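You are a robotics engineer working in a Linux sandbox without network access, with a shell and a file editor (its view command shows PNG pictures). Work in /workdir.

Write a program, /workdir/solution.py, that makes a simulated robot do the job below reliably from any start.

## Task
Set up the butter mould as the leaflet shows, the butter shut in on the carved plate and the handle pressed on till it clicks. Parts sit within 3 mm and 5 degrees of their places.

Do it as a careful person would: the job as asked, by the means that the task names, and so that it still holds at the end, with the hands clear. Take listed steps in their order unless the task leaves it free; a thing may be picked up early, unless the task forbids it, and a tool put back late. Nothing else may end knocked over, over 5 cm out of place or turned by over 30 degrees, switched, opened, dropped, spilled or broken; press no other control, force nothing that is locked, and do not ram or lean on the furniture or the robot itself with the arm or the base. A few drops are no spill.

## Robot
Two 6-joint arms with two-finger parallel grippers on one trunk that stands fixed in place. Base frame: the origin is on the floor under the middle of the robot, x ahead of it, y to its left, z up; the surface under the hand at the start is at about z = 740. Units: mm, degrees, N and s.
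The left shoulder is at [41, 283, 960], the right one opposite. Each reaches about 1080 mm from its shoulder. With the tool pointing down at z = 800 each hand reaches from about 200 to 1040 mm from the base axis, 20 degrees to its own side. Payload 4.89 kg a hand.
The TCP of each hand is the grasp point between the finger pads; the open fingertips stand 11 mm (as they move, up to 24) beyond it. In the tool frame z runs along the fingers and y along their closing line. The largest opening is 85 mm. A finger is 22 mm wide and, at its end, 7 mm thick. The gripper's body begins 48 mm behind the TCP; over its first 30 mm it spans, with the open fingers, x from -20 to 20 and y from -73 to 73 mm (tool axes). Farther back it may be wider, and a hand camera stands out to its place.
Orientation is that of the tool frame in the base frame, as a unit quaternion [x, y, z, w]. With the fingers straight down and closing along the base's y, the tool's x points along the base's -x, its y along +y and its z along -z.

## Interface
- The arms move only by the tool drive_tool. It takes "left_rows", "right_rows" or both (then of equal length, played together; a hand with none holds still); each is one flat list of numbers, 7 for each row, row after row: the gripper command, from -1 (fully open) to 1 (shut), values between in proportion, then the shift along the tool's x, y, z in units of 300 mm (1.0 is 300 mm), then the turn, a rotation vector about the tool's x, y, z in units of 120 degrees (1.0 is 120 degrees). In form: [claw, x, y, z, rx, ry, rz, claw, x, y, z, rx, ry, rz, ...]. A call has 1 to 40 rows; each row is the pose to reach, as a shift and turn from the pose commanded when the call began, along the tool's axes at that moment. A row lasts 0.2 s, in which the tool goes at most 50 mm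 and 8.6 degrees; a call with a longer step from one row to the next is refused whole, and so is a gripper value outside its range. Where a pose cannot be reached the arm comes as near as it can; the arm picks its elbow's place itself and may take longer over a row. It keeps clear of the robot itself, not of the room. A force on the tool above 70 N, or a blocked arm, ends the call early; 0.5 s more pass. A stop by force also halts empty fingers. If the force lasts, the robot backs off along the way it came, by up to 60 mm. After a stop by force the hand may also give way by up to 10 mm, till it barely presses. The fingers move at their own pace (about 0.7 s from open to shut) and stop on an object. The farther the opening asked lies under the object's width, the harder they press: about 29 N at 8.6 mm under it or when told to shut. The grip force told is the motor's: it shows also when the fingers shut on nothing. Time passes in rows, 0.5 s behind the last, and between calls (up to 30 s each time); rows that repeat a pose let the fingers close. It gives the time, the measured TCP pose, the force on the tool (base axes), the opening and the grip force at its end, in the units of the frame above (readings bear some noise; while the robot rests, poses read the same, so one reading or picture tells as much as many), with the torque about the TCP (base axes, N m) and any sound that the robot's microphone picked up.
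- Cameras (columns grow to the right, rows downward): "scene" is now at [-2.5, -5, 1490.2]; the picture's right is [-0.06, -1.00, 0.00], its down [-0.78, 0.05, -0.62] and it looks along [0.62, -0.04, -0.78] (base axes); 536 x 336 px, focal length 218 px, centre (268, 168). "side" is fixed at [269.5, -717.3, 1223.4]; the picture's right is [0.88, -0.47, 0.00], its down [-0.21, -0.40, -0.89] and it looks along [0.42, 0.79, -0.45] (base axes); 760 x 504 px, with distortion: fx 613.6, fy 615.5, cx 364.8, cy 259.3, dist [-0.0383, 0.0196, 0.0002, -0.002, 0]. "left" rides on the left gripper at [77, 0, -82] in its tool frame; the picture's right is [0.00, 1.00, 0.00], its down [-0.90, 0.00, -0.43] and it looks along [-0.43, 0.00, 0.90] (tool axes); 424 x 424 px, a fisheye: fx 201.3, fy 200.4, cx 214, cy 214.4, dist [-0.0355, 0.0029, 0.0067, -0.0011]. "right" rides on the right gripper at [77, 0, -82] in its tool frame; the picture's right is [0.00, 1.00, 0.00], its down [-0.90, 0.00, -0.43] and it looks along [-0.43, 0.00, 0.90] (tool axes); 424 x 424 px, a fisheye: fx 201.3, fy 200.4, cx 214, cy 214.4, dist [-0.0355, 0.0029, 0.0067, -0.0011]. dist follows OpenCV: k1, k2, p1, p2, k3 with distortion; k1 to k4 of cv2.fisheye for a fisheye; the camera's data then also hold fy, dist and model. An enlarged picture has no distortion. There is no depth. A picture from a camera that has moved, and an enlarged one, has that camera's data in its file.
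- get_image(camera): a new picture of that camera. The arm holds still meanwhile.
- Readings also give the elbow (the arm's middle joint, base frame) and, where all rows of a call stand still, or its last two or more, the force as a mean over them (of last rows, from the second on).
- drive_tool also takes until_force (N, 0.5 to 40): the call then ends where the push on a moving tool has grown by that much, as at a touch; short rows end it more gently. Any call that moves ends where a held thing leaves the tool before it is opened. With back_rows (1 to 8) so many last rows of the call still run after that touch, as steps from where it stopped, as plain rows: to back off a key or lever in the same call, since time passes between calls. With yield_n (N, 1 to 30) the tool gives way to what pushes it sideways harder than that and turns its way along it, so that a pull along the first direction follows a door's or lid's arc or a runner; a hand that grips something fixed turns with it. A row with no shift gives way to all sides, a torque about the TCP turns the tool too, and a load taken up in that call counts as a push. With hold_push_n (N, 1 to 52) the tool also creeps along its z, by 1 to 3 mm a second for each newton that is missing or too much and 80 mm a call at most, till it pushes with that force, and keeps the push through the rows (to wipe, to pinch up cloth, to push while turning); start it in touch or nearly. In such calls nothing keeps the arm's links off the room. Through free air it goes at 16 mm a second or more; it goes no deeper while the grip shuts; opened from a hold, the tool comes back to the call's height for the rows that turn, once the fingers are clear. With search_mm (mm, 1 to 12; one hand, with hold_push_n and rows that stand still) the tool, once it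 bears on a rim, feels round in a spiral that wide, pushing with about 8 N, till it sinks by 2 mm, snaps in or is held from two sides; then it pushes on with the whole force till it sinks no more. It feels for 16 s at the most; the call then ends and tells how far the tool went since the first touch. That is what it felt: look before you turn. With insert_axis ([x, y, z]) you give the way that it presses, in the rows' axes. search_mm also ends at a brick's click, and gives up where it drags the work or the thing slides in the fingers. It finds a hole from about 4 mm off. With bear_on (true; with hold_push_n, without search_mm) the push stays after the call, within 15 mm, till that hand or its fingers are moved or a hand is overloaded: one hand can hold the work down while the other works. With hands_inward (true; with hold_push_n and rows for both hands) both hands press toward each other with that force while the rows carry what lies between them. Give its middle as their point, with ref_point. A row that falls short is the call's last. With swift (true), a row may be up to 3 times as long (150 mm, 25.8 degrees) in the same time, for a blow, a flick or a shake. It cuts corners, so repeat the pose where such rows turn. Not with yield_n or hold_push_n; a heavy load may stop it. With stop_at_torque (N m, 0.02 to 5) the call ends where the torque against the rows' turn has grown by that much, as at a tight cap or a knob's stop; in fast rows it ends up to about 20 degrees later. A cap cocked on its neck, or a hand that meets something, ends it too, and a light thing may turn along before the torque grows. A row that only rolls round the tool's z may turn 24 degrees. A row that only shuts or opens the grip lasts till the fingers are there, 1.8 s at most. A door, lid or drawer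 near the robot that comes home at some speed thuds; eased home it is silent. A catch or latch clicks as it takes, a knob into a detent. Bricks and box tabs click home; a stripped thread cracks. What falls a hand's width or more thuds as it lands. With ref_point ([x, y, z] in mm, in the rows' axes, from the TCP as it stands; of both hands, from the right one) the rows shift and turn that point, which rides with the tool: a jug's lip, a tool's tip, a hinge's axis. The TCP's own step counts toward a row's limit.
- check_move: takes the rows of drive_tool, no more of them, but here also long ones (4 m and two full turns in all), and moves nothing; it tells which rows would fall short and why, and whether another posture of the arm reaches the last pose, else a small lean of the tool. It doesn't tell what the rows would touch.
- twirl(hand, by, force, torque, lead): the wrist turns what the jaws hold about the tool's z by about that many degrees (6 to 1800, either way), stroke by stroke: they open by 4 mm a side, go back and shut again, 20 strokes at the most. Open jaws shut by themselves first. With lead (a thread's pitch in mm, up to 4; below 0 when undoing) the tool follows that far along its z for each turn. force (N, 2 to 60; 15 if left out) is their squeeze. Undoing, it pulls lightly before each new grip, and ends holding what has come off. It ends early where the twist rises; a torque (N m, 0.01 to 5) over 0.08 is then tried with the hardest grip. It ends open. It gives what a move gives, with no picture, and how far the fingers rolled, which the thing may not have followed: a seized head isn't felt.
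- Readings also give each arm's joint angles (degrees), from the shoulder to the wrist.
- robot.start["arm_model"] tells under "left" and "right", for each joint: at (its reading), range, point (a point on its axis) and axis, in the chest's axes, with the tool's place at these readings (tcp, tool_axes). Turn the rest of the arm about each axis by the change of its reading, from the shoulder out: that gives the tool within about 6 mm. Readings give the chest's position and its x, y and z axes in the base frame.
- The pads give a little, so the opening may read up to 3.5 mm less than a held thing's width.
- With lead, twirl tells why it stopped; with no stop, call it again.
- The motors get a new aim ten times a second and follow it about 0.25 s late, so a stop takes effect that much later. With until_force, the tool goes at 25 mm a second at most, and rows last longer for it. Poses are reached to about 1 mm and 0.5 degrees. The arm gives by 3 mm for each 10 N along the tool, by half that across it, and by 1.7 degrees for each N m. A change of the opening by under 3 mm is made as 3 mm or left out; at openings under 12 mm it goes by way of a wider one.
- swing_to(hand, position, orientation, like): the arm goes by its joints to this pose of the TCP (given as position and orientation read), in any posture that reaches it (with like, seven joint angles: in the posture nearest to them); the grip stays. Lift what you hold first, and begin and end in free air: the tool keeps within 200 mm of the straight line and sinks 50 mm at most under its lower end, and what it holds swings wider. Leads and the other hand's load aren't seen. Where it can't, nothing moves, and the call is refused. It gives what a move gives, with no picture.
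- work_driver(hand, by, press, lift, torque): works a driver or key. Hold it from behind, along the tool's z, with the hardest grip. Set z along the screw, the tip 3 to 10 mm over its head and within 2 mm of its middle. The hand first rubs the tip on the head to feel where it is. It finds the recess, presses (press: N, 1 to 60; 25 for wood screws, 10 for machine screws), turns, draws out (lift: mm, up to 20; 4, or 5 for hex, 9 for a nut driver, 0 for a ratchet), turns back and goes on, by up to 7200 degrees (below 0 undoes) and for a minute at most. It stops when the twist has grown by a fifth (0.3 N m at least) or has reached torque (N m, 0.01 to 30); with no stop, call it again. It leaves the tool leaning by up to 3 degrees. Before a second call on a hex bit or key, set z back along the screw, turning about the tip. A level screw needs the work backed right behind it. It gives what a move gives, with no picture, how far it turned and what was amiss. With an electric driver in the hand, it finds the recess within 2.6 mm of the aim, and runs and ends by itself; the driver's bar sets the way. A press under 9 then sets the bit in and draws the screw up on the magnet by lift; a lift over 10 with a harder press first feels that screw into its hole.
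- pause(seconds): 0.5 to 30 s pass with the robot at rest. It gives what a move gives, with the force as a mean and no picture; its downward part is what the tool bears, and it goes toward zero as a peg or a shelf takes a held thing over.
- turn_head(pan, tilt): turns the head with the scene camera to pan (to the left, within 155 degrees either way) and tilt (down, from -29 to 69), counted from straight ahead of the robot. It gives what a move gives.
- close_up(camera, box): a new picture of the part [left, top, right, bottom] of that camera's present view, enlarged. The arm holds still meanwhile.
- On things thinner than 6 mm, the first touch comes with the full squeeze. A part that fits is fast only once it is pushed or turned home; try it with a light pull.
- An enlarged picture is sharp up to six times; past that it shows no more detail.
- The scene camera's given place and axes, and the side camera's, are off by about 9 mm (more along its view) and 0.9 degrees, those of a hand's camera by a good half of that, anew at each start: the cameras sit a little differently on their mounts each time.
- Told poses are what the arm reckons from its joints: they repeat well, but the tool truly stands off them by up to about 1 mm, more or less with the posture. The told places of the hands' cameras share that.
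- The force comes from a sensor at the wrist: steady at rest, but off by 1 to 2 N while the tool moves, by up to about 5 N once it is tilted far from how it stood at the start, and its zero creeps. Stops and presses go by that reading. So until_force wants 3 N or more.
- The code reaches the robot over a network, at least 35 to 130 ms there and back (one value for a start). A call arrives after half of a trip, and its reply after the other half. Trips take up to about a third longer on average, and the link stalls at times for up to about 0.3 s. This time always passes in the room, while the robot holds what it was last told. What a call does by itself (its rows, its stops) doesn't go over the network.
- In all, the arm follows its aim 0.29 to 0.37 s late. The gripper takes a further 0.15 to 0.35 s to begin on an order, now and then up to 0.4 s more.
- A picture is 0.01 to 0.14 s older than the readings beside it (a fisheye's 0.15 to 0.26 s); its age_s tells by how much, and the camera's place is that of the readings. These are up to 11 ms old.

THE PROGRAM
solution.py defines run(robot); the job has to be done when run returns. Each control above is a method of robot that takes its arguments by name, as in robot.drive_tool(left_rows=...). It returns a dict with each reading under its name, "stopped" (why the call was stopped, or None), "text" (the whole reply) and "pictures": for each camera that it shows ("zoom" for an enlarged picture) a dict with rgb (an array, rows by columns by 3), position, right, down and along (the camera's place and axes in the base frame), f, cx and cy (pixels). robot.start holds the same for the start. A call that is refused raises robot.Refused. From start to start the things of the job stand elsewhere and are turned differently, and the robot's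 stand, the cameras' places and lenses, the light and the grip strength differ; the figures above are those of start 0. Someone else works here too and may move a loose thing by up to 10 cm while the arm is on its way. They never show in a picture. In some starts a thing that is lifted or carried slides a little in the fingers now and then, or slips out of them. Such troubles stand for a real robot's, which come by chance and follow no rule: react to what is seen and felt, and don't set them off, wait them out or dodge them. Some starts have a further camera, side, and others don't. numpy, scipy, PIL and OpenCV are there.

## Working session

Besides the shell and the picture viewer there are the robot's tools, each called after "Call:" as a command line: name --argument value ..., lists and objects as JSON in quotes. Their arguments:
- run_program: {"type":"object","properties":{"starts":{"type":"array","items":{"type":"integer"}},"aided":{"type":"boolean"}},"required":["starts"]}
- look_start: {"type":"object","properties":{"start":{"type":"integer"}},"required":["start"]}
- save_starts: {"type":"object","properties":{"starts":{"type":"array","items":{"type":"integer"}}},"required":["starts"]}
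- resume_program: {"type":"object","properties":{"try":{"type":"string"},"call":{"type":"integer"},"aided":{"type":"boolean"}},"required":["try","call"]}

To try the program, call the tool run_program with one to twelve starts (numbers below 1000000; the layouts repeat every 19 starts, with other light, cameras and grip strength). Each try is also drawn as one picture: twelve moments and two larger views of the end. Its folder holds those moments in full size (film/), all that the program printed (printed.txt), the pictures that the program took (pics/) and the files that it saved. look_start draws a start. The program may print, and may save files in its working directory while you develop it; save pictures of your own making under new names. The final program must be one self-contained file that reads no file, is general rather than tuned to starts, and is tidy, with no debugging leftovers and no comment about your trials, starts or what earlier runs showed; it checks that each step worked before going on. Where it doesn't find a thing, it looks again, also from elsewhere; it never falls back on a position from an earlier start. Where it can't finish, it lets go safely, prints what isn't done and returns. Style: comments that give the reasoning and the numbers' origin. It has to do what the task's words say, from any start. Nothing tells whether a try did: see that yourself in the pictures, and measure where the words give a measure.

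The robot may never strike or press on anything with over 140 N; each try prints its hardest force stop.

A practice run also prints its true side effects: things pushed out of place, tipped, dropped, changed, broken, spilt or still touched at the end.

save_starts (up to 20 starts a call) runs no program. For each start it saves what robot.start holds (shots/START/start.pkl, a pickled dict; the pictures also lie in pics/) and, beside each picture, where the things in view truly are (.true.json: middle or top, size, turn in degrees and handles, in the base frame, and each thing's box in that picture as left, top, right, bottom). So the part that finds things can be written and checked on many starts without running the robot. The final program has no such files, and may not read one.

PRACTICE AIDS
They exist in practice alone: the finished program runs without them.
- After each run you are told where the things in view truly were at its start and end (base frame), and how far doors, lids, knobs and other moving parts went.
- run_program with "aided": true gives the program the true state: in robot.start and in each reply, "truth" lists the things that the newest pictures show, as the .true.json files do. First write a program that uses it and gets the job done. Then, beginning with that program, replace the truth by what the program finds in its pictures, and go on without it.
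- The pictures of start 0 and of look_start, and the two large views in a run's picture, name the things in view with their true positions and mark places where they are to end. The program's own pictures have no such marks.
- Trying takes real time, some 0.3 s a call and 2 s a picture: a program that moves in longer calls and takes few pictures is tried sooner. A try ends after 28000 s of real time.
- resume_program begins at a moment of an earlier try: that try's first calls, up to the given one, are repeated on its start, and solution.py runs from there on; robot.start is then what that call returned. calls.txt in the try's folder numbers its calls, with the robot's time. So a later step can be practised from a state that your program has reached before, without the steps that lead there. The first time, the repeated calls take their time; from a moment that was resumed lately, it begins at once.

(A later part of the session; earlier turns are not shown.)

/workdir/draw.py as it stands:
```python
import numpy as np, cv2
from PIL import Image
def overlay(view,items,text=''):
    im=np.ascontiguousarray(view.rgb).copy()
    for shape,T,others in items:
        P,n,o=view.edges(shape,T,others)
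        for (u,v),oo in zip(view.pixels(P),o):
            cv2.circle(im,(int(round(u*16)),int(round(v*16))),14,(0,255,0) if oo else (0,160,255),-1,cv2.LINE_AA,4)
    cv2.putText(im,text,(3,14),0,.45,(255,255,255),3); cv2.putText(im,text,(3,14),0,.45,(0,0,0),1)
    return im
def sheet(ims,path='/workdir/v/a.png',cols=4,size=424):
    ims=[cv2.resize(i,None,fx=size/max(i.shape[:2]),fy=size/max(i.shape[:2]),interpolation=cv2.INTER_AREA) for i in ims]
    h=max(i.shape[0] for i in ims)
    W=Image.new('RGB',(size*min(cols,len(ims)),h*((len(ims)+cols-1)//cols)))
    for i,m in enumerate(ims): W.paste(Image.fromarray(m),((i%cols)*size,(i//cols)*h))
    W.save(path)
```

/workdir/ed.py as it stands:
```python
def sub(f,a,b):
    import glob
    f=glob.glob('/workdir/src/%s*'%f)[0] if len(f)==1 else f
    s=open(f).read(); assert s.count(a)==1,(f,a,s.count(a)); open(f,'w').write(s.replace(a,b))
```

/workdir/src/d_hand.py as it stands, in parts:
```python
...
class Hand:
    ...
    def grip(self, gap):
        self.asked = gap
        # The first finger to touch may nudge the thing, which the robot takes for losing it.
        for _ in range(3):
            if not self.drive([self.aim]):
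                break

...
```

Call:
run_program --starts '[0,6,7,3,15,16]' --aided true

```text
start 0: the program ran to its end; ended at 819 s after 521 calls; force stops 0; side effects: none; picture: runs/046_start0/film.png
truly, at the start (base frame, mm): carved plate middle [576.0, -236.0, 761.0], turned -107.0 degrees; long mould side middle [545.0, 150.0, 786.0], turned -90.0 degrees; short mould end middle [670.0, 150.0, 780.0], turned -90.0 degrees; long mould side middle [605.0, 150.0, 786.0], turned -90.0 degrees; short mould end middle [730.0, 150.0, 780.0], turned -90.0 degrees; cold butter pat middle [447.0, -267.0, 757.0], turned -90.0 degrees; mould presser middle [728.0, -9.0, 771.0], turned -129.0 degrees; presser handle middle [693.0, -252.0, 773.0], turned -82.0 degrees; grooved marble slab middle [585.0, -50.0, 765.0], turned -90.0 degrees; butter board middle [635.0, -50.0, 752.0], turned -90.0 degrees
truly, at the end (base frame, mm): carved plate middle [576.0, -236.0, 761.0], turned -107.0 degrees; long mould side middle [545.0, 150.0, 786.0], turned -90.0 degrees; short mould end middle [670.0, 150.0, 780.0], turned -90.0 degrees; long mould side middle [605.0, 150.0, 786.0], turned -90.0 degrees; short mould end middle [730.0, 150.0, 780.0], turned -90.0 degrees; cold butter pat middle [447.0, -268.0, 757.0], turned -90.0 degrees; mould presser middle [728.0, -9.0, 771.0], turned -129.0 degrees; presser handle middle [693.0, -252.0, 773.0], turned -82.0 degrees; grooved marble slab middle [585.0, -50.0, 765.0], turned -90.0 degrees; butter board middle [635.0, -50.0, 752.0], turned -90.0 degrees

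start 6: the program ran to its end; ended at 1248 s after 876 calls; force stops 0; side effects: mould butter broken; picture: runs/046_start6/film.png
truly, at the start (base frame, mm): carved plate middle [607.0, -226.0, 761.0], turned -52.0 degrees; long mould side middle [645.0, 250.0, 786.0], turned -90.0 degrees; short mould end middle [770.0, 250.0, 780.0], turned -90.0 degrees; long mould side middle [705.0, 250.0, 786.0], turned -90.0 degrees; short mould end middle [830.0, 250.0, 780.0], turned -90.0 degrees; cold butter pat middle [715.0, -135.0, 769.0], turned -90.0 degrees; mould presser middle [833.0, -40.0, 771.0], turned -98.0 degrees; presser handle middle [829.0, 50.0, 773.0], turned 12.0 degrees; grooved marble slab middle [685.0, 50.0, 765.0], turned -90.0 degrees; butter board middle [735.0, 50.0, 752.0], turned -90.0 degrees
truly, at the end (base frame, mm): carved plate middle [607.0, -226.0, 761.0], turned -52.0 degrees; long mould side middle [645.0, 250.0, 786.0], turned -90.0 degrees; short mould end middle [770.0, 250.0, 780.0], turned -90.0 degrees; long mould side middle [705.0, 250.0, 786.0], turned -90.0 degrees; short mould end middle [830.0, 250.0, 780.0], turned -90.0 degrees; cold butter pat middle [714.0, -134.0, 769.0], turned -90.0 degrees; mould presser middle [833.0, -40.0, 771.0], turned -98.0 degrees; presser handle middle [829.0, 50.0, 773.0], turned 12.0 degrees; grooved marble slab middle [685.0, 50.0, 765.0], turned -90.0 degrees; butter board middle [735.0, 50.0, 752.0], turned -90.0 degrees; chocolate chimney middle [658.0, -158.0, 552.0], turned -90.0 degrees; peppermint stick middle [660.0, -235.0, 567.0], turned -90.0 degrees; pointed tree half middle [590.0, -218.0, 579.0], turned -90.0 degrees; gingerbread roof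 panel middle [747.0, -198.0, 544.0], turned 0.0 degrees; gingerbread roof panel middle [857.0, -198.0, 544.0], turned 0.0 degrees; pastry board middle [730.0, 50.0, 534.0], turned -90.0 degrees

start 7: the program ran to its end; ended at 701 s after 505 calls; force stops 0; side effects: none; picture: runs/046_start7/film.png
truly, at the start (base frame, mm): carved plate middle [749.0, -22.0, 761.0], turned 99.0 degrees; long mould side middle [595.0, 150.0, 786.0], turned -90.0 degrees; short mould end middle [720.0, 150.0, 780.0], turned -90.0 degrees; long mould side middle [655.0, 150.0, 786.0], turned -90.0 degrees; short mould end middle [780.0, 150.0, 780.0], turned -90.0 degrees; cold butter pat middle [492.0, -209.0, 757.0], turned 94.0 degrees; mould presser middle [560.0, -327.0, 771.0], turned 50.0 degrees; presser handle middle [665.0, -235.0, 773.0], turned -34.0 degrees; grooved marble slab middle [635.0, -50.0, 765.0], turned -90.0 degrees; butter board middle [685.0, -50.0, 752.0], turned -90.0 degrees; butter mould leaflet middle [1019.0, -126.0, 873.0], turned -92.0 degrees; linen top drawer middle [834.0, -665.0, 754.0], slid to 0.0 (shut 0.0, open 230.0)
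truly, at the end (base frame, mm): carved plate middle [749.0, -22.0, 761.0], turned 99.0 degrees; long mould side middle [595.0, 150.0, 786.0], turned -90.0 degrees; short mould end middle [720.0, 150.0, 780.0], turned -90.0 degrees; long mould side middle [655.0, 150.0, 786.0], turned -90.0 degrees; short mould end middle [780.0, 150.0, 780.0], turned -90.0 degrees; cold butter pat middle [492.0, -208.0, 757.0], turned 93.0 degrees; mould presser middle [560.0, -327.0, 771.0], turned 50.0 degrees; presser handle middle [665.0, -235.0, 773.0], turned -34.0 degrees; grooved marble slab middle [635.0, -50.0, 765.0], turned -90.0 degrees; butter board middle [685.0, -50.0, 752.0], turned -90.0 degrees; pastry board middle [680.0, -50.0, 534.0], turned -90.0 degrees
truly, parts that move: linen top drawer slides from 0 (shut) to 230 (open) mm: 0 at the start, 0 to 0 on the way, 0 at the end

start 3: the program ran to its end; ended at 807 s after 516 calls; force stops 0; side effects: none; picture: runs/046_start3/film.png
truly, at the start (base frame, mm): carved plate middle [761.0, -299.0, 761.0], turned -34.0 degrees; long mould side middle [745.0, 150.0, 786.0], turned -90.0 degrees; short mould end middle [870.0, 150.0, 780.0], turned -90.0 degrees; long mould side middle [805.0, 150.0, 786.0], turned -90.0 degrees; short mould end middle [930.0, 150.0, 780.0], turned -90.0 degrees; cold butter pat middle [638.0, -160.0, 757.0], turned 104.0 degrees; mould presser middle [947.0, -268.0, 771.0], turned 120.0 degrees; presser handle middle [963.0, -173.0, 773.0], turned 47.0 degrees; grooved marble slab middle [785.0, -50.0, 765.0], turned -90.0 degrees; butter board middle [835.0, -50.0, 752.0], turned -90.0 degrees
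truly, at the end (base frame, mm): carved plate middle [761.0, -299.0, 761.0], turned -34.0 degrees; long mould side middle [745.0, 150.0, 786.0], turned -90.0 degrees; short mould end middle [870.0, 150.0, 780.0], turned -90.0 degrees; long mould side middle [805.0, 150.0, 786.0], turned -90.0 degrees; short mould end middle [930.0, 150.0, 780.0], turned -90.0 degrees; cold butter pat middle [639.0, -160.0, 757.0], turned 103.0 degrees; mould presser middle [947.0, -268.0, 771.0], turned 120.0 degrees; presser handle middle [963.0, -173.0, 773.0], turned 47.0 degrees; grooved marble slab middle [785.0, -50.0, 765.0], turned -90.0 degrees; butter board middle [835.0, -50.0, 752.0], turned -90.0 degrees; pastry board middle [830.0, -50.0, 534.0], turned -90.0 degrees; gingerbread figure middle [720.0, 153.0, 567.0], turned -90.0 degrees

start 15: the program ran to its end; ended at 711 s after 507 calls; force stops 0; side effects: none; picture: runs/046_start15/film.png
truly, at the start (base frame, mm): carved plate middle [507.0, -316.0, 761.0], turned 46.0 degrees; long mould side middle [545.0, 150.0, 786.0], turned -90.0 degrees; short mould end middle [670.0, 150.0, 780.0], turned -90.0 degrees; long mould side middle [605.0, 150.0, 786.0], turned -90.0 degrees; short mould end middle [730.0, 150.0, 780.0], turned -90.0 degrees; cold butter pat middle [617.0, -297.0, 769.0], turned 52.0 degrees; mould presser middle [553.0, -194.0, 771.0], turned -164.0 degrees; presser handle middle [763.0, -153.0, 773.0], turned -117.0 degrees; grooved marble slab middle [585.0, -50.0, 765.0], turned -90.0 degrees; butter board middle [635.0, -50.0, 752.0], turned -90.0 degrees
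truly, at the end (base frame, mm): carved plate middle [507.0, -316.0, 761.0], turned 46.0 degrees; long mould side middle [545.0, 150.0, 786.0], turned -90.0 degrees; short mould end middle [670.0, 150.0, 780.0], turned -90.0 degrees; long mould side middle [605.0, 150.0, 786.0], turned -90.0 degrees; short mould end middle [730.0, 150.0, 780.0], turned -90.0 degrees; cold butter pat middle [617.0, -297.0, 769.0], turned 53.0 degrees; mould presser middle [553.0, -194.0, 771.0], turned -164.0 degrees; presser handle middle [763.0, -153.0, 773.0], turned -117.0 degrees; grooved marble slab middle [585.0, -50.0, 765.0], turned -90.0 degrees; butter board middle [635.0, -50.0, 752.0], turned -90.0 degrees; butter mould leaflet middle [959.0, -103.0, 873.0], turned -84.0 degrees; grooved house base middle [670.0, -50.0, 543.0], turned -90.0 degrees; linen top drawer middle [784.0, -665.0, 754.0], slid to 0.0 (shut 0.0, open 230.0); pastry board middle [630.0, -50.0, 534.0], turned -90.0 degrees
truly, parts that move: linen top drawer slides from 0 (shut) to 230 (open) mm: 0 at the start, 0 to 0 on the way, 0 at the end; linen second drawer slides from 0 (shut) to 230 (open) mm: -0 at the start, -0 to -0 on the way, -0 at the end

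start 16: the program ran to its end; ended at 789 s after 511 calls; force stops 0; side effects: none; picture: runs/046_start16/film.png
truly, at the start (base frame, mm): carved plate middle [977.0, -222.0, 761.0], turned 81.0 degrees; long mould side middle [745.0, 150.0, 786.0], turned -90.0 degrees; short mould end middle [870.0, 150.0, 780.0], turned -90.0 degrees; long mould side middle [805.0, 150.0, 786.0], turned -90.0 degrees; short mould end middle [930.0, 150.0, 780.0], turned -90.0 degrees; cold butter pat middle [856.0, -217.0, 769.0], turned -34.0 degrees; mould presser middle [728.0, -244.0, 771.0], turned 7.0 degrees; presser handle middle [828.0, -323.0, 773.0], turned 119.0 degrees; grooved marble slab middle [785.0, -50.0, 765.0], turned -90.0 degrees; butter board middle [835.0, -50.0, 752.0], turned -90.0 degrees
truly, at the end (base frame, mm): carved plate middle [977.0, -222.0, 761.0], turned 81.0 degrees; long mould side middle [745.0, 150.0, 786.0], turned -90.0 degrees; short mould end middle [870.0, 150.0, 780.0], turned -90.0 degrees; long mould side middle [805.0, 150.0, 786.0], turned -90.0 degrees; short mould end middle [930.0, 150.0, 780.0], turned -90.0 degrees; cold butter pat middle [855.0, -218.0, 769.0], turned -34.0 degrees; mould presser middle [728.0, -244.0, 771.0], turned 7.0 degrees; presser handle middle [828.0, -323.0, 773.0], turned 119.0 degrees; grooved marble slab middle [785.0, -50.0, 765.0], turned -90.0 degrees; butter board middle [835.0, -50.0, 752.0], turned -90.0 degrees; butter mould leaflet middle [1148.0, 7.0, 873.0], turned -94.0 degrees
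```

```bash
cd /workdir; head -20 runs/046_start0/grips.txt; echo; grep -n '!' runs/046_*/grips.txt | head -20; echo; head -60 runs/046_start6/grips.txt | cut -c1-220; python3 - <<'EOF'
import glob,numpy as np
for f in sorted(glob.glob('runs/046_*/grips.txt')):
    F=[float(l.split()[-1].split('/')[1].strip('!')) for l in open(f)]
    M=[max(float(w.split('/')[1].strip('!')) for w in l.split()[1:]) for l in open(f)]
    print(f,len(F),np.percentile(F,[0,10,50,90,100]),max(M))
EOF
```

```text
0 52.4>52.1/0.0 49.5>49.2/0.1 46.6>46.4/0.1 49.8>50.4/0.0 47.8>47.1/0.0 44.5>44.8/1.0 48.6>48.5/0.0 45.9>45.6/0.2 43.0>43.5/2.8
1 48.4>48.5/0.1 45.9>45.2/0.2 42.6>43.5/2.7
2 48.4>48.5/0.0 45.9>45.6/0.5 43.0>43.5/3.6
3 48.4>48.5/0.1 45.9>45.2/0.0 42.6>43.5/2.4
4 48.4>48.5/0.1 45.9>45.2/0.4 42.6>43.5/3.2
5 52.4>52.4/0.0 49.8>49.6/0.0 47.0>46.4/0.1 49.8>50.4/0.1 47.8>47.7/0.0 45.1>44.8/0.7 48.5>48.8/0.0 46.2>45.6/0.0 43.0>44.1/2.5
6 48.4>48.5/0.0 45.9>45.6/0.3 43.0>43.5/2.4
7 48.4>48.5/0.1 45.9>45.6/0.1 43.0>43.5/2.7
8 48.4>48.8/0.1 46.2>45.6/0.6 43.0>43.5/2.5
9 48.4>48.5/0.1 45.9>45.6/0.0 43.0>43.5/2.6
10 52.4>52.4/0.1 49.8>49.6/0.0 47.0>46.4/0.0 49.8>49.6/0.0 47.0>46.4/0.1 43.8>44.1/1.6 48.2>48.1/0.1 45.5>45.2/0.0 42.6>43.5/3.6
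11 48.4>48.5/0.1 45.9>45.6/0.7 43.0>43.5/3.1
12 48.4>48.5/0.0 45.9>45.6/0.0 43.0>43.5/3.1
13 48.4>48.5/0.0 45.9>45.6/0.5 43.0>43.5/2.7
14 48.4>48.5/0.0 45.9>45.2/0.1 42.6>43.5/3.5 42.6>43.5/2.8 42.6>43.5/3.5
15 52.4>52.4/0.0 49.8>49.2/0.1 46.6>46.4/0.2 49.9>50.4/0.0 47.8>47.1/0.0 44.5>44.8/1.0 48.6>48.8/0.1 46.2>45.6/0.0 43.0>44.1/3.3
16 48.4>48.8/0.1 46.2>45.6/0.0 43.0>44.1/2.2
17 48.4>48.8/0.1 46.2>45.6/0.0 43.0>43.5/2.7
18 48.4>48.5/0.1 45.9>45.2/0.2 42.6>43.5/3.5
19 48.4>48.5/0.1 45.9>45.6/0.3 43.0>43.5/3.1

runs/046_start0/grips.txt:30:29 48.4>48.5/0.1 45.9>45.6/0.8 43.0>44.1/3.0 43.0>43.5/2.9! 43.0>43.5/2.6 43.0>43.5/2.8
runs/046_start15/grips.txt:15:14 48.4>48.5/0.0 45.9>45.2/0.1 42.6>43.1/3.8 42.6>43.1/3.8 42.6>43.1/3.8! 42.6>43.1/3.7
runs/046_start6/grips.txt:11:10 52.4>51.5/0.1 48.9>48.9/0.1 46.3>46.0/0.3 49.5>49.9/0.1 47.3>46.8/0.0 44.2>44.5/1.6 48.6>49.1/0.1 46.5>46.3/0.1 43.7>43.9/1.4 47.9>48.1/0.1 45.5>44.7/0.2 42.1>38.0/16.1! 42.1>42.4/0.0 45.8>46.3/0.1 43.7>43.2/0.2 40.6>40.8/1.4 44.8>44.7/0.1 42.1>41.6/0.0 39.0>40.0/3.2

0 52.4>52.5/0.1 49.9>49.1/0.0 46.5>46.3/0.1 49.7>50.4/0.1 47.8>47.3/0.1 44.7>44.7/0.4 48.3>48.4/0.1 45.8>45.5/0.0 42.9>43.7/2.5
1 48.4>48.4/0.0 45.8>45.5/0.4 42.9>43.7/2.8
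2 48.4>48.4/0.1 45.8>45.5/0.1 42.9>43.7/2.6
3 48.4>48.4/0.0 45.8>45.2/0.0 42.6>43.2/3.1
4 48.4>48.1/0.0 45.5>45.2/0.2 42.6>43.7/3.1
5 52.4>52.5/0.1 49.9>49.1/0.0 46.5>46.3/0.5 49.9>50.4/0.1 47.8>47.6/0.0 45.0>44.7/1.1 48.6>48.9/0.0 46.3>45.5/0.2 42.9>43.7/2.9
6 48.4>48.4/0.1 45.8>45.2/0.0 42.6>43.7/2.7
7 48.4>48.4/0.0 45.8>45.2/0.0 42.6>43.2/4.2
8 48.4>48.9/0.1 46.3>46.0/0.6 43.4>43.9/2.7
9 48.4>48.9/0.1 46.3>46.0/0.8 43.4>43.9/2.5
10 52.4>51.5/0.1 48.9>48.9/0.1 46.3>46.0/0.3 49.5>49.9/0.1 47.3>46.8/0.0 44.2>44.5/1.6 48.6>49.1/0.1 46.5>46.3/0.1 43.7>43.9/1.4 47.9>48.1/0.1 45.5>44.7/0.2 42.1>38.0/16.1! 42.1>42.4/0.0 45.8>46.3/0.1 43.7>43.2/0.2 40.6>
11 48.4>48.9/0.0 46.3>45.5/0.1 42.9>42.9/0.2 46.4>46.8/0.0 44.2>43.7/0.1 41.1>41.1/0.9 44.9>44.7/0.0 42.1>42.1/0.1 39.5>40.0/3.2
12 48.4>48.9/0.0 46.3>46.0/0.0 43.4>42.9/0.1 46.3>46.8/0.0 44.2>43.9/0.1 41.3>41.1/0.6 44.8>45.2/0.0 42.6>42.1/0.1 39.5>40.0/2.2
13 48.4>49.1/0.0 46.5>46.0/0.1 43.4>43.2/0.0 46.6>47.3/0.0 44.7>43.9/0.1 41.3>41.1/0.3 44.6>45.2/0.1 42.6>42.4/0.0 39.8>40.0/2.0
14 48.4>48.1/0.1 45.5>45.2/0.1 42.6>42.1/0.2 45.6>46.0/0.0 43.4>43.2/0.0 40.6>40.8/1.6 44.9>44.7/0.1 42.1>41.6/0.1 39.0>40.0/3.1 39.0>40.0/2.9 39.0>40.0/3.5
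15 52.4>52.5/0.0 49.9>49.1/0.1 46.5>46.3/0.7 50.0>50.4/0.0 47.8>47.3/0.1 44.7>44.5/0.3 48.0>48.4/0.0 45.8>45.5/0.1 42.9>42.4/0.2 45.9>46.3/0.0 43.7>43.7/0.1 41.1>40.8/0.9 44.6>44.7/0.1 42.1>42.1/0.1 39.5>40.0/2.8
16 48.4>48.4/0.1 45.8>45.2/0.0 42.6>42.4/0.3 45.9>46.3/0.1 43.7>43.7/0.0 41.1>40.8/0.5 44.4>44.7/0.1 42.1>41.6/0.1 39.0>40.0/2.7
17 48.4>48.4/0.0 45.8>45.2/0.0 42.6>42.4/0.2 45.9>46.3/0.1 43.7>43.7/0.0 41.1>40.8/0.6 44.5>44.7/0.0 42.1>41.6/0.1 39.0>40.0/3.2
18 48.4>48.4/0.0 45.8>45.2/0.0 42.6>42.4/0.6 46.1>46.3/0.1 43.7>43.7/0.0 41.1>40.8/0.8 44.5>44.7/0.0 42.1>41.6/0.1 39.0>40.0/2.6
19 48.4>48.9/0.1 46.3>46.0/0.1 43.4>42.9/0.3 46.4>46.8/0.2 44.2>43.9/0.1 41.3>41.1/0.1 44.5>45.2/0.1 42.6>42.1/0.1 39.5>40.0/2.2
20 52.4>52.0/0.1 49.4>48.9/0.0 46.3>46.0/0.0 49.4>49.9/0.1 47.3>46.8/0.0 44.2>43.9/0.1 47.3>47.3/0.1 44.7>43.9/0.1 41.3>41.1/0.6 44.8>45.2/0.1 42.6>42.1/0.1 39.5>40.0/2.8
21 48.4>48.1/0.0 45.5>45.2/0.1 42.6>42.1/0.3 45.6>46.0/0.2 43.4>43.2/0.1 40.6>40.8/1.0 44.6>44.7/0.0 42.1>41.6/0.0 39.0>40.0/3.3
22 48.4>48.9/0.1 46.3>45.5/0.1 42.9>42.9/0.1 46.3>46.8/0.1 44.2>43.7/0.0 41.1>41.1/0.3 44.6>44.7/0.1 42.1>42.1/0.0 39.5>40.0/2.7
23 48.4>48.9/0.1 46.3>46.0/0.0 43.4>42.9/0.4 46.5>46.8/0.0 44.2>43.9/0.1 41.3>41.1/0.8 44.8>45.2/0.0 42.6>42.1/0.1 39.5>40.0/2.6
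24 48.4>48.9/0.0 46.3>46.0/0.0 43.4>43.2/0.1 46.6>47.3/0.1 44.7>43.9/0.2 41.3>41.1/0.8 44.8>45.2/0.0 42.6>42.4/0.0 39.8>40.0/2.5
25 52.4>52.0/0.0 49.4>49.1/0.1 46.5>46.0/0.0 49.4>49.9/0.0 47.3>47.3/0.0 44.7>43.9/0.0 47.3>47.3/0.0 44.7>43.9/0.0 41.3>41.1/0.7 44.8>45.2/0.1 42.6>42.4/0.1 39.8>40.0/2.9
26 48.4>48.1/0.1 45.5>45.2/0.1 42.6>42.1/0.1 45.5>46.0/0.0 43.4>43.2/0.0 40.6>40.3/0.6
27 48.4>48.4/0.0 45.8>45.2/0.1 42.6>42.4/0.0 45.8>46.3/0.1 43.7>43.2/0.1 40.6>40.8/1.2 44.7>44.7/0.0 42.1>41.6/0.1 39.0>40.0/2.8
28 48.4>48.9/0.1 46.3>45.5/0.2 42.9>42.9/0.3 46.4>46.8/0.0 44.2>43.9/0.0 41.3>41.1/0.4 44.7>45.2/0.0 42.6>42.1/0.1 39.5>40.0/2.7
29 48.4>48.9/0.0 46.3>46.0/0.1 43.4>42.9/0.3 46.4>47.3/0.1 44.7>43.9/0.0 41.3>41.1/0.0 44.5>43.9/0.2 41.3>41.6/0.0 39.0>39.5/3.4 39.0>39.5/3.2 39.0>39.5/3.5
30 52.4>52.5/0.1 49.9>49.1/0.1 46.5>46.3/0.0 49.7>50.4/0.1 47.8>47.3/0.2 44.7>44.5/0.0 47.9>48.4/0.0 45.8>45.2/0.0 42.6>42.4/0.0 45.8>46.3/0.1 43.7>43.2/0.0 40.6>40.8/1.3 44.8>44.7/0.1 42.1>41.6/0.1 39.0>40.0/2.9
31 48.4>48.4/0.1 45.8>45.2/0.1 42.6>42.4/0.0 45.8>46.3/0.1 43.7>43.2/0.2 40.6>40.8/0.7 44.5>44.7/0.1 42.1>41.6/0.0 39.0>40.0/3.3
32 48.4>48.9/0.0 46.3>45.5/0.0 42.9>42.9/0.7 46.6>46.8/0.1 44.2>43.9/0.0 41.3>41.1/0.6 44.8>45.2/0.1 42.6>42.1/0.1 39.5>40.0/2.2
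33 48.4>48.9/0.0 46.3>46.0/0.0 43.4>43.2/0.7 46.9>47.3/0.0 44.7>43.9/0.1 41.3>41.1/0.6 44.8>45.2/0.1 42.6>42.4/0.2 39.8>40.0/2.3
34 48.4>48.1/0.0 45.5>45.2/0.1 42.6>42.1/0.4 45.7>46.0/0.1 43.4>43.2/0.0 40.6>40.8/1.5 44.9>44.5/0.0 41.9>41.6/0.2 39.0>40.0/3.7
35 52.4>51.5/0.0 48.9>48.9/0.0 46.3>45.5/0.8 49.2>49.7/0.1 47.1>46.8/0.1 44.2>43.7/0.2 47.2>48.1/0.0 45.5>44.7/0.0 42.1>42.1/0.2 45.6>46.0/0.1 43.4>42.9/0.1 40.3>40.3/1.4
36 48.4>48.4/0.0 45.8>45.2/0.1 42.6>42.4/0.1 45.8>46.3/0.1 43.7>43.2/0.0 40.6>40.8/0.9 44.6>44.7/0.1 42.1>41.6/0.1 39.0>40.0/3.3
37 48.4>48.9/0.0 46.3>45.5/0.0 42.9>42.9/0.4 46.5>46.8/0.2 44.2>43.9/0.1 41.3>41.1/0.5 44.7>45.2/0.0 42.6>42.1/0.0 39.5>40.0/2.3
38 48.4>48.9/0.1 46.3>46.0/0.0 43.4>42.9/0.1 46.3>46.0/0.1 43.4>42.9/0.1 40.3>40.3/1.5
39 48.4>48.4/0.1 45.8>45.2/0.1 42.6>42.4/0.0 45.8>46.3/0.1 43.7>43.2/0.0 40.6>40.8/0.5 44.4>44.7/0.0 42.1>41.6/0.1 39.0>40.0/3.0
40 52.4>52.8/0.1 50.2>49.7/0.0 47.1>46.8/0.0 50.2>50.7/0.1 48.1>47.6/0.0 45.0>44.7/0.0 48.1>48.9/0.1 46.3>45.5/0.0 42.9>42.9/0.2 46.4>46.8/0.0 44.2>43.9/0.2 41.3>41.1/1.0 44.9>45.2/0.1 42.6>42.1/0.1 39.5>40.0/2.9
41 48.4>48.9/0.1 46.3>46.0/0.1 43.4>42.9/0.2 46.4>46.8/0.0 44.2>43.9/0.1 41.3>41.1/0.2 44.6>45.2/0.1 42.6>42.1/0.1 39.5>40.3/3.0
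42 48.4>48.1/0.1 45.5>45.2/0.0 42.6>42.1/0.1 45.5>46.0/0.0 43.4>43.2/0.2 40.6>40.8/1.7 44.9>45.5/0.1 42.9>42.4/0.3 39.8>40.3/1.5
43 48.4>48.4/0.0 45.8>45.2/0.1 42.6>42.4/0.6 46.1>46.3/0.1 43.7>43.2/0.1 40.6>40.8/1.2 44.7>44.7/0.0 42.1>41.6/0.0 39.0>40.0/3.0
44 48.4>48.9/0.0 46.3>45.5/0.1 42.9>42.9/0.0 46.3>46.8/0.1 44.2>43.7/0.1 41.1>41.1/0.6 44.8>45.2/0.1 42.6>42.1/0.2 39.5>40.0/2.3 39.5>40.0/2.1 39.5>40.0/2.3
45 52.4>52.8/0.0 50.2>49.9/0.0 47.3>46.8/0.0 50.2>49.9/0.1 47.3>46.8/0.0 44.2>43.9/0.0 47.3>46.8/0.0 44.2>43.9/0.0 41.3>41.1/0.7 44.8>45.2/0.0 42.6>42.1/0.1 39.5>40.0/2.1
46 48.4>48.1/0.0 45.5>45.2/0.1 42.6>42.1/0.1 45.5>46.0/0.0 43.4>43.2/0.1 40.6>40.3/1.2
47 48.4>48.4/0.1 45.8>45.2/0.0 42.6>42.4/0.2 45.9>46.3/0.0 43.7>43.7/0.1 41.1>40.8/0.8 44.5>44.7/0.1 42.1>41.6/0.0 39.0>40.0/2.8
48 48.4>48.4/0.0 45.8>45.2/0.1 42.6>42.4/0.2 45.9>46.3/0.1 43.7>43.7/0.0 41.1>40.8/1.1 44.7>44.7/0.0 42.1>41.6/0.0 39.0>40.0/2.8
49 48.4>48.9/0.0 46.3>45.5/0.1 42.9>42.9/0.1 46.3>46.8/0.1 44.2>43.9/0.1 41.3>41.1/0.6 44.8>45.2/0.0 42.6>42.1/0.0 39.5>40.0/2.6
50 52.4>52.8/0.0 50.2>49.9/0.0 47.3>46.8/0.1 50.2>49.9/0.1 47.3>46.8/0.0 44.2>43.9/0.1 47.3>48.1/0.1 45.5>44.7/0.1 42.1>42.1/0.0 45.5>46.0/0.0 43.4>42.9/0.0 40.3>40.3/1.0
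51 48.4>48.4/0.1 45.8>45.2/0.0 42.6>42.4/0.1 45.8>46.3/0.1 43.7>43.2/0.1 40.6>40.8/1.3 44.8>44.7/0.0 42.1>41.6/0.1 39.0>40.0/4.1
52 48.4>48.4/0.0 45.8>45.5/0.1 42.9>42.9/1.0 46.7>46.8/0.1 44.2>43.7/0.0 41.1>40.8/1.0 44.6>44.7/0.0 42.1>42.1/0.1 39.5>40.0/2.6
53 48.4>48.9/0.1 46.3>46.0/0.1 43.4>42.9/0.1 46.3>46.8/0.1 44.2>43.9/0.0 41.3>41.1/0.9 44.9>45.2/0.1 42.6>42.1/0.0 39.5>40.0/2.5
54 48.4>48.9/0.1 46.3>46.0/0.1 43.4>43.2/0.0 46.6>47.3/0.2 44.7>43.9/0.0 41.3>41.1/0.4 44.7>45.2/0.0 42.6>42.4/0.1 39.8>40.0/2.3
55 52.4>52.0/0.0 49.4>49.1/0.2 46.5>46.0/0.0 49.4>49.9/0.0 47.3>47.3/0.1 44.7>43.9/0.1 47.3>47.3/0.0 44.7>43.9/0.0 41.3>41.1/0.8 44.8>45.2/0.1 42.6>42.4/0.1 39.8>40.0/2.1
56 48.4>48.1/0.2 45.5>45.2/0.0 42.6>42.1/0.0 45.5>46.0/0.1 43.4>43.2/0.1 40.6>40.3/1.5
57 48.4>48.4/0.0 45.8>45.2/0.8 42.6>42.4/0.2 45.9>46.3/0.1 43.7>43.7/0.1 41.1>40.8/1.0 44.6>44.7/0.1 42.1>42.1/0.0 39.5>40.0/2.6
58 48.4>48.9/0.0 46.3>46.0/0.1 43.4>42.9/0.0 46.3>46.8/0.1 44.2>43.9/0.1 41.3>41.1/1.1 45.0>45.2/0.0 42.6>42.1/0.0 39.5>40.0/2.6
59 48.4>48.9/0.0 46.3>46.0/0.1 43.4>42.9/0.2 46.4>46.8/0.0 44.2>43.9/0.1 41.3>41.1/0.9 44.9>45.2/0.0 42.6>42.4/0.0 39.8>40.3/2.7 39.8>40.0/1.9 39.8>40.0/2.4
runs/046_start0/grips.txt 75 [1.9 2.2 2.9 3.5 3.8] 3.8
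runs/046_start15/grips.txt 75 [2.1  3.1  3.6  4.06 4.7 ] 4.7
runs/046_start16/grips.txt 75 [2.3  2.8  3.3  3.76 4.  ] 4.0
runs/046_start3/grips.txt 75 [2.   2.54 3.   3.4  3.8 ] 3.8
runs/046_start6/grips.txt 75 [0.6  1.7  2.7  3.42 5.5 ] 16.1
runs/046_start7/grips.txt 75 [2.1 2.9 3.5 4.  4.5] 4.5
```

```bash
cd /workdir; PYTHONPATH=. python3 - <<'EOF'
from ed import sub
sub('d','''steps (2.6 mm are made as 3), aimed 2.5 mm under its span. If it turns and gives, they begin anew."""
        for _ in range(8):
            self.grip(span + 3.4)
            self.grip(self.gap - 2.6)
            self.grip(self.gap - 2.6)
            span = self.gap + self.squeeze / 2.3
            if self.squeeze > 1.8 or span < self.width - 4:
''','''steps (2.7 mm are made as 3), aimed 2.5 mm under its span. If it turns and gives, they begin anew."""
        for _ in range(8):
            self.grip(span + 3.5)
            self.grip(self.gap - 2.7)
            self.grip(self.gap - 2.7)
            span = self.gap + self.squeeze / 2.3
            if self.squeeze > 1.5 or span < self.width - 4:
''')
EOF
ls -d runs/042_*; cat exp11.py; for r in runs/042_*; do echo == $r; grep -n -i -E "TROUBLE|follow|PUSH" $r/log.txt | cut -c1-200| head -12; done; cat load.py
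```

```text
runs/042_start101
runs/042_start102
runs/042_start105
runs/042_start107
runs/042_start95
# pushes the slab without telling the job
LIMIT=14
def push_slab(j,rng):
    others=[t for t in j.things() if t[0] not in (SLAB,BOARD,TABLE) and np.linalg.norm((t[1]-j.slab)[:2,3])>60]
    room=Room(j.things())
    for _ in range(200):
        k=rng.integers(4); way=j.slab[:3,:3]@[X,-X,Y,-Y][k]; half=[62.5,62.5,90,90][k]; d=rng.uniform(35,70); off=rng.uniform(-9,9)
        if any(Room(others).touches(SLAB,moved(j.slab,s*d*way),4) for s in (.3,.6,1,1.15)): continue
        tip=j.slab[:3,3]-(half+22)*way+off*np.cross(Z,way)-16*Z
        start=pose(tip+24*Z,tool_down(0 if k<2 else 90))
        if any(room.touches(gripper(0),backed(start,b),2) for b in (0,25,50)): continue
        h=j.hands_for(tip)[0]; h.asked=0; j.travel(h,backed(start,60)); h.go(start,step=15)
        h.drive(line(start,moved(start,(d+11)*way),5)); h.drive(line(h.aim,moved(h.aim,-12*way),10)); h.drive(line(h.aim,backed(h.aim,120)))
        _log(j,'PUSHED',way*d,off); return
    _log(j,'NO PUSH')
def job(robot):
    j=Job(robot); rng=np.random.default_rng(int(abs(robot.start['left_position'][0]*10+robot.start['right_position'][1]*10)))
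    when=[0,int(rng.choice([1,3,5,6]))]
    put=j.put_in
    def put_in(part):
        i=j.parts.index(part)
        if i in when: when.remove(i); push_slab(j,rng)
        put(part)
    j.put_in=put_in
    try: j.work()
    except Trouble as t: print('Stopping',t)
    j.finish()
== runs/042_start101
4: 40   109 PUSHED [-46.09   0.2   -0.  ] -7.538113542298368
10: 55   138 sight_slab TROUBLE the slab is not where it was {'sup': 0.19}
11: 55   138 insert TROUBLE the slab is not where it was {'sup': 0.19}
15: 68   166 follow_slab [641.8 48.4 777.9 0.0 0.0 1.9] cpu 1
29:101   224 PUSHED [-65.68  -2.16   0.01] -8.44365426753591
35:115   248 sight_slab TROUBLE the slab is not where it was {'sup': 0.18}
36:115   248 insert TROUBLE the slab is not where it was {'sup': 0.18}
40:128   274 follow_slab [578.6 48.2 778.0 -0.0 0.0 0.2] cpu 1
126:283   571 sight_slab TROUBLE the slab is not where it was {'sup': 0.31}
127:283   571 insert TROUBLE the slab is not where it was {'sup': 0.31}
131:296   597 follow_slab [576.3 47.8 778.1 -0.0 -0.0 0.7] cpu 1
== runs/042_start102
4: 35    65 NO PUSH
88:222   436 PUSHED [65.28  0.03 -0.  ] 4.737809634438268
94:236   461 sight_slab TROUBLE the slab is not where it was {'sup': 0.07}
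95:236   461 insert TROUBLE the slab is not where it was {'sup': 0.07}
97:239   468 set_down TROUBLE the presser slipped out of the fingers {'sup': 0.07}
99:247   482 follow_slab [694.8 -54.6 779.3 0.0 0.0 -4.5] cpu 1
== runs/042_start105
4: 40   113 PUSHED [53.87 -0.04  0.  ] 5.603473352938085
10: 55   142 sight_slab TROUBLE the slab is not where it was {'sup': 0.31}
11: 55   142 insert TROUBLE the slab is not where it was {'sup': 0.31}
13: 58   152 set_down TROUBLE the carved plate slipped out of the fingers {'sup': 0.31}
15: 66   166 follow_slab [585.7 48.8 779.2 0.0 -0.0 -0.0] cpu 1
19: 85   219 pick_up TROUBLE the carved plate is no longer where it was {'sup': 0.04, 'col': 0.0, 'rgb': '0.16 0.19 -0.34 -0.30 -0.35 -0.23'}
21: 93   234 follow_slab [636.3 48.9 779.2 0.0 -0.0 -1.0] cpu 1
29:124   321 insert TROUBLE the right hand could not get to its place {'col': 0.65, 'sup': 1.0, 'rgb': '0.25 0.37 -0.35 -0.18 -0.92 -0.58'}
31:129   334 follow_slab TROUBLE the right hand could not get to its place {'col': 0.65, 'sup': 1.0, 'rgb': '0.25 0.37 -0.35 -0.18 -0.92 -0.58'}
33:132   338 follow_slab TROUBLE the right hand could not get to its place {'col': 0.65, 'sup': 1.0, 'rgb': '0.25 0.37 -0.35 -0.18 -0.92 -0.58'}
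35:135   341 follow_slab TROUBLE the right hand could not get to its place {'col': 0.65, 'sup': 1.0, 'rgb': '0.25 0.37 -0.35 -0.18 -0.92 -0.58'}
37:138   344 follow_slab TROUBLE the right hand could not get to its place {'col': 0.65, 'sup': 1.0, 'rgb': '0.25 0.37 -0.35 -0.18 -0.92 -0.58'}
== runs/042_start107
4: 40   110 PUSHED [68.3  -0.18  0.  ] -1.121855836857459
10: 55   138 sight_slab TROUBLE the slab is not where it was {'sup': 0.31}
11: 55   138 insert TROUBLE the slab is not where it was {'sup': 0.31}
15: 69   169 follow_slab [749.4 50.5 779.7 0.0 -0.0 1.2] cpu 1
87:220   426 PUSHED [40.15  0.85  0.01] -2.271167233729818
118:280   503 insert TROUBLE the butter did not go into its seat {'sup': 0.51}
152:346   590 insert TROUBLE the butter did not go into its seat {'sup': 0.47}
186:412   676 insert TROUBLE the butter did not go into its seat {'sup': 0.46}
220:478   761 insert TROUBLE the butter did not go into its seat {'sup': 0.48}
229:502   805 sight_slab TROUBLE the slab is not where it was {'sup': 0.39}
230:502   805 insert TROUBLE the slab is not where it was {'sup': 0.39}
234:516   835 follow_slab [784.0 51.8 778.2 -0.0 0.0 0.2] cpu 1
== runs/042_start95
4: 40   106 PUSHED [-37.58   0.02  -0.  ] 2.3261047006646933
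35: 96   173 insert TROUBLE the carved plate did not go into its seat {'sup': 0.51}
37: 99   182 set_down TROUBLE the carved plate slipped out of the fingers {'sup': 0.51}
70:165   280 insert TROUBLE the carved plate did not go into its seat {'sup': 0.61}
104:228   358 insert TROUBLE the carved plate did not go into its seat {'sup': 0.62}
138:291   438 insert TROUBLE the carved plate did not go into its seat {'sup': 0.62}
147:310   472 insert TROUBLE the carved plate slipped out of the fingers {'col': 0.66, 'sup': 1.0, 'rgb': '0.26 0.38 -0.45 -0.16 -1.04 -0.62'}
180:376   563 insert TROUBLE the carved plate did not go into its seat {'sup': 0.52}
214:439   643 insert TROUBLE the carved plate did not go into its seat {'sup': 0.6}
227:467   685 sight_slab TROUBLE the slab is not where it was {'sup': 0.37}
228:467   685 insert TROUBLE the slab is not where it was {'sup': 0.37}
232:480   711 follow_slab [548.8 -48.4 779.2 0.0 0.0 -0.8] cpu 1
import pickle,time,glob,sys
for f in sorted(glob.glob('/workdir/src/*.py')): exec(open(f).read())
from draw import *
np.set_printoptions(precision=2,suppress=True,linewidth=200)
def eul(T): return np.r_[T[:3,3],Rotation.from_matrix(T[:3,:3]).as_euler('xyz',degrees=True)]
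def rec(n): return pickle.load(open(sorted(glob.glob(f'/workdir/runs/{n}*/rec.pkl'))[0],'rb'))
def mview(r,m): return View(r['log'][m['call']-1][2]['pictures']['zoom'],m['camera'],[(gripper(round(m['gap']),False),m['tool'])],m['white'])
import json
def truth(s):
    d={}
    for f in glob.glob(f'/workdir/shots/{s%19}/pics/*.true.json'):
        j=json.load(open(f)); j=j if isinstance(j,list) else j.get('things',j)
        for t in j: d[t['name']]=t
    return d
NAMES={'carved plate':'carved plate','long side':'long mould side','short end':'short mould end','butter':'cold butter pat','presser':'mould presser','handle':'presser handle'}
def offline_job(r):
    j=Job.__new__(Job); j.parts=[Part(k,s) for k,s in STEPS]; j.busy=None
    j.furnish([m for m in r['marks'] if m['tag']=='state'][0]['slab'])
    return j
def job_at(r,call):
    j=offline_job(r); st=[m for m in r['marks'] if m['tag']=='state'][0]; j.fixed[BOARD],j.fixed[LEAFLET]=st['fixed']
    j.fixed.update({rack: j.fixed[BOARD] @ T for rack, T in RACKS.items()})
    m=[m for m in r['marks'] if m.get('call')==call][0]
    for p,T in zip(j.parts,m['parts']): p.T=T
    j.slab=j.fixed[SLAB]=m['slab']
    return j
def views_at(r,*calls): return [mview(r,m) for m in r['marks'] if m.get('call') in calls]
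def fmt(T): return 'None' if T is None else '['+' '.join('%.1f'%v for v in eul(T))+']'
```

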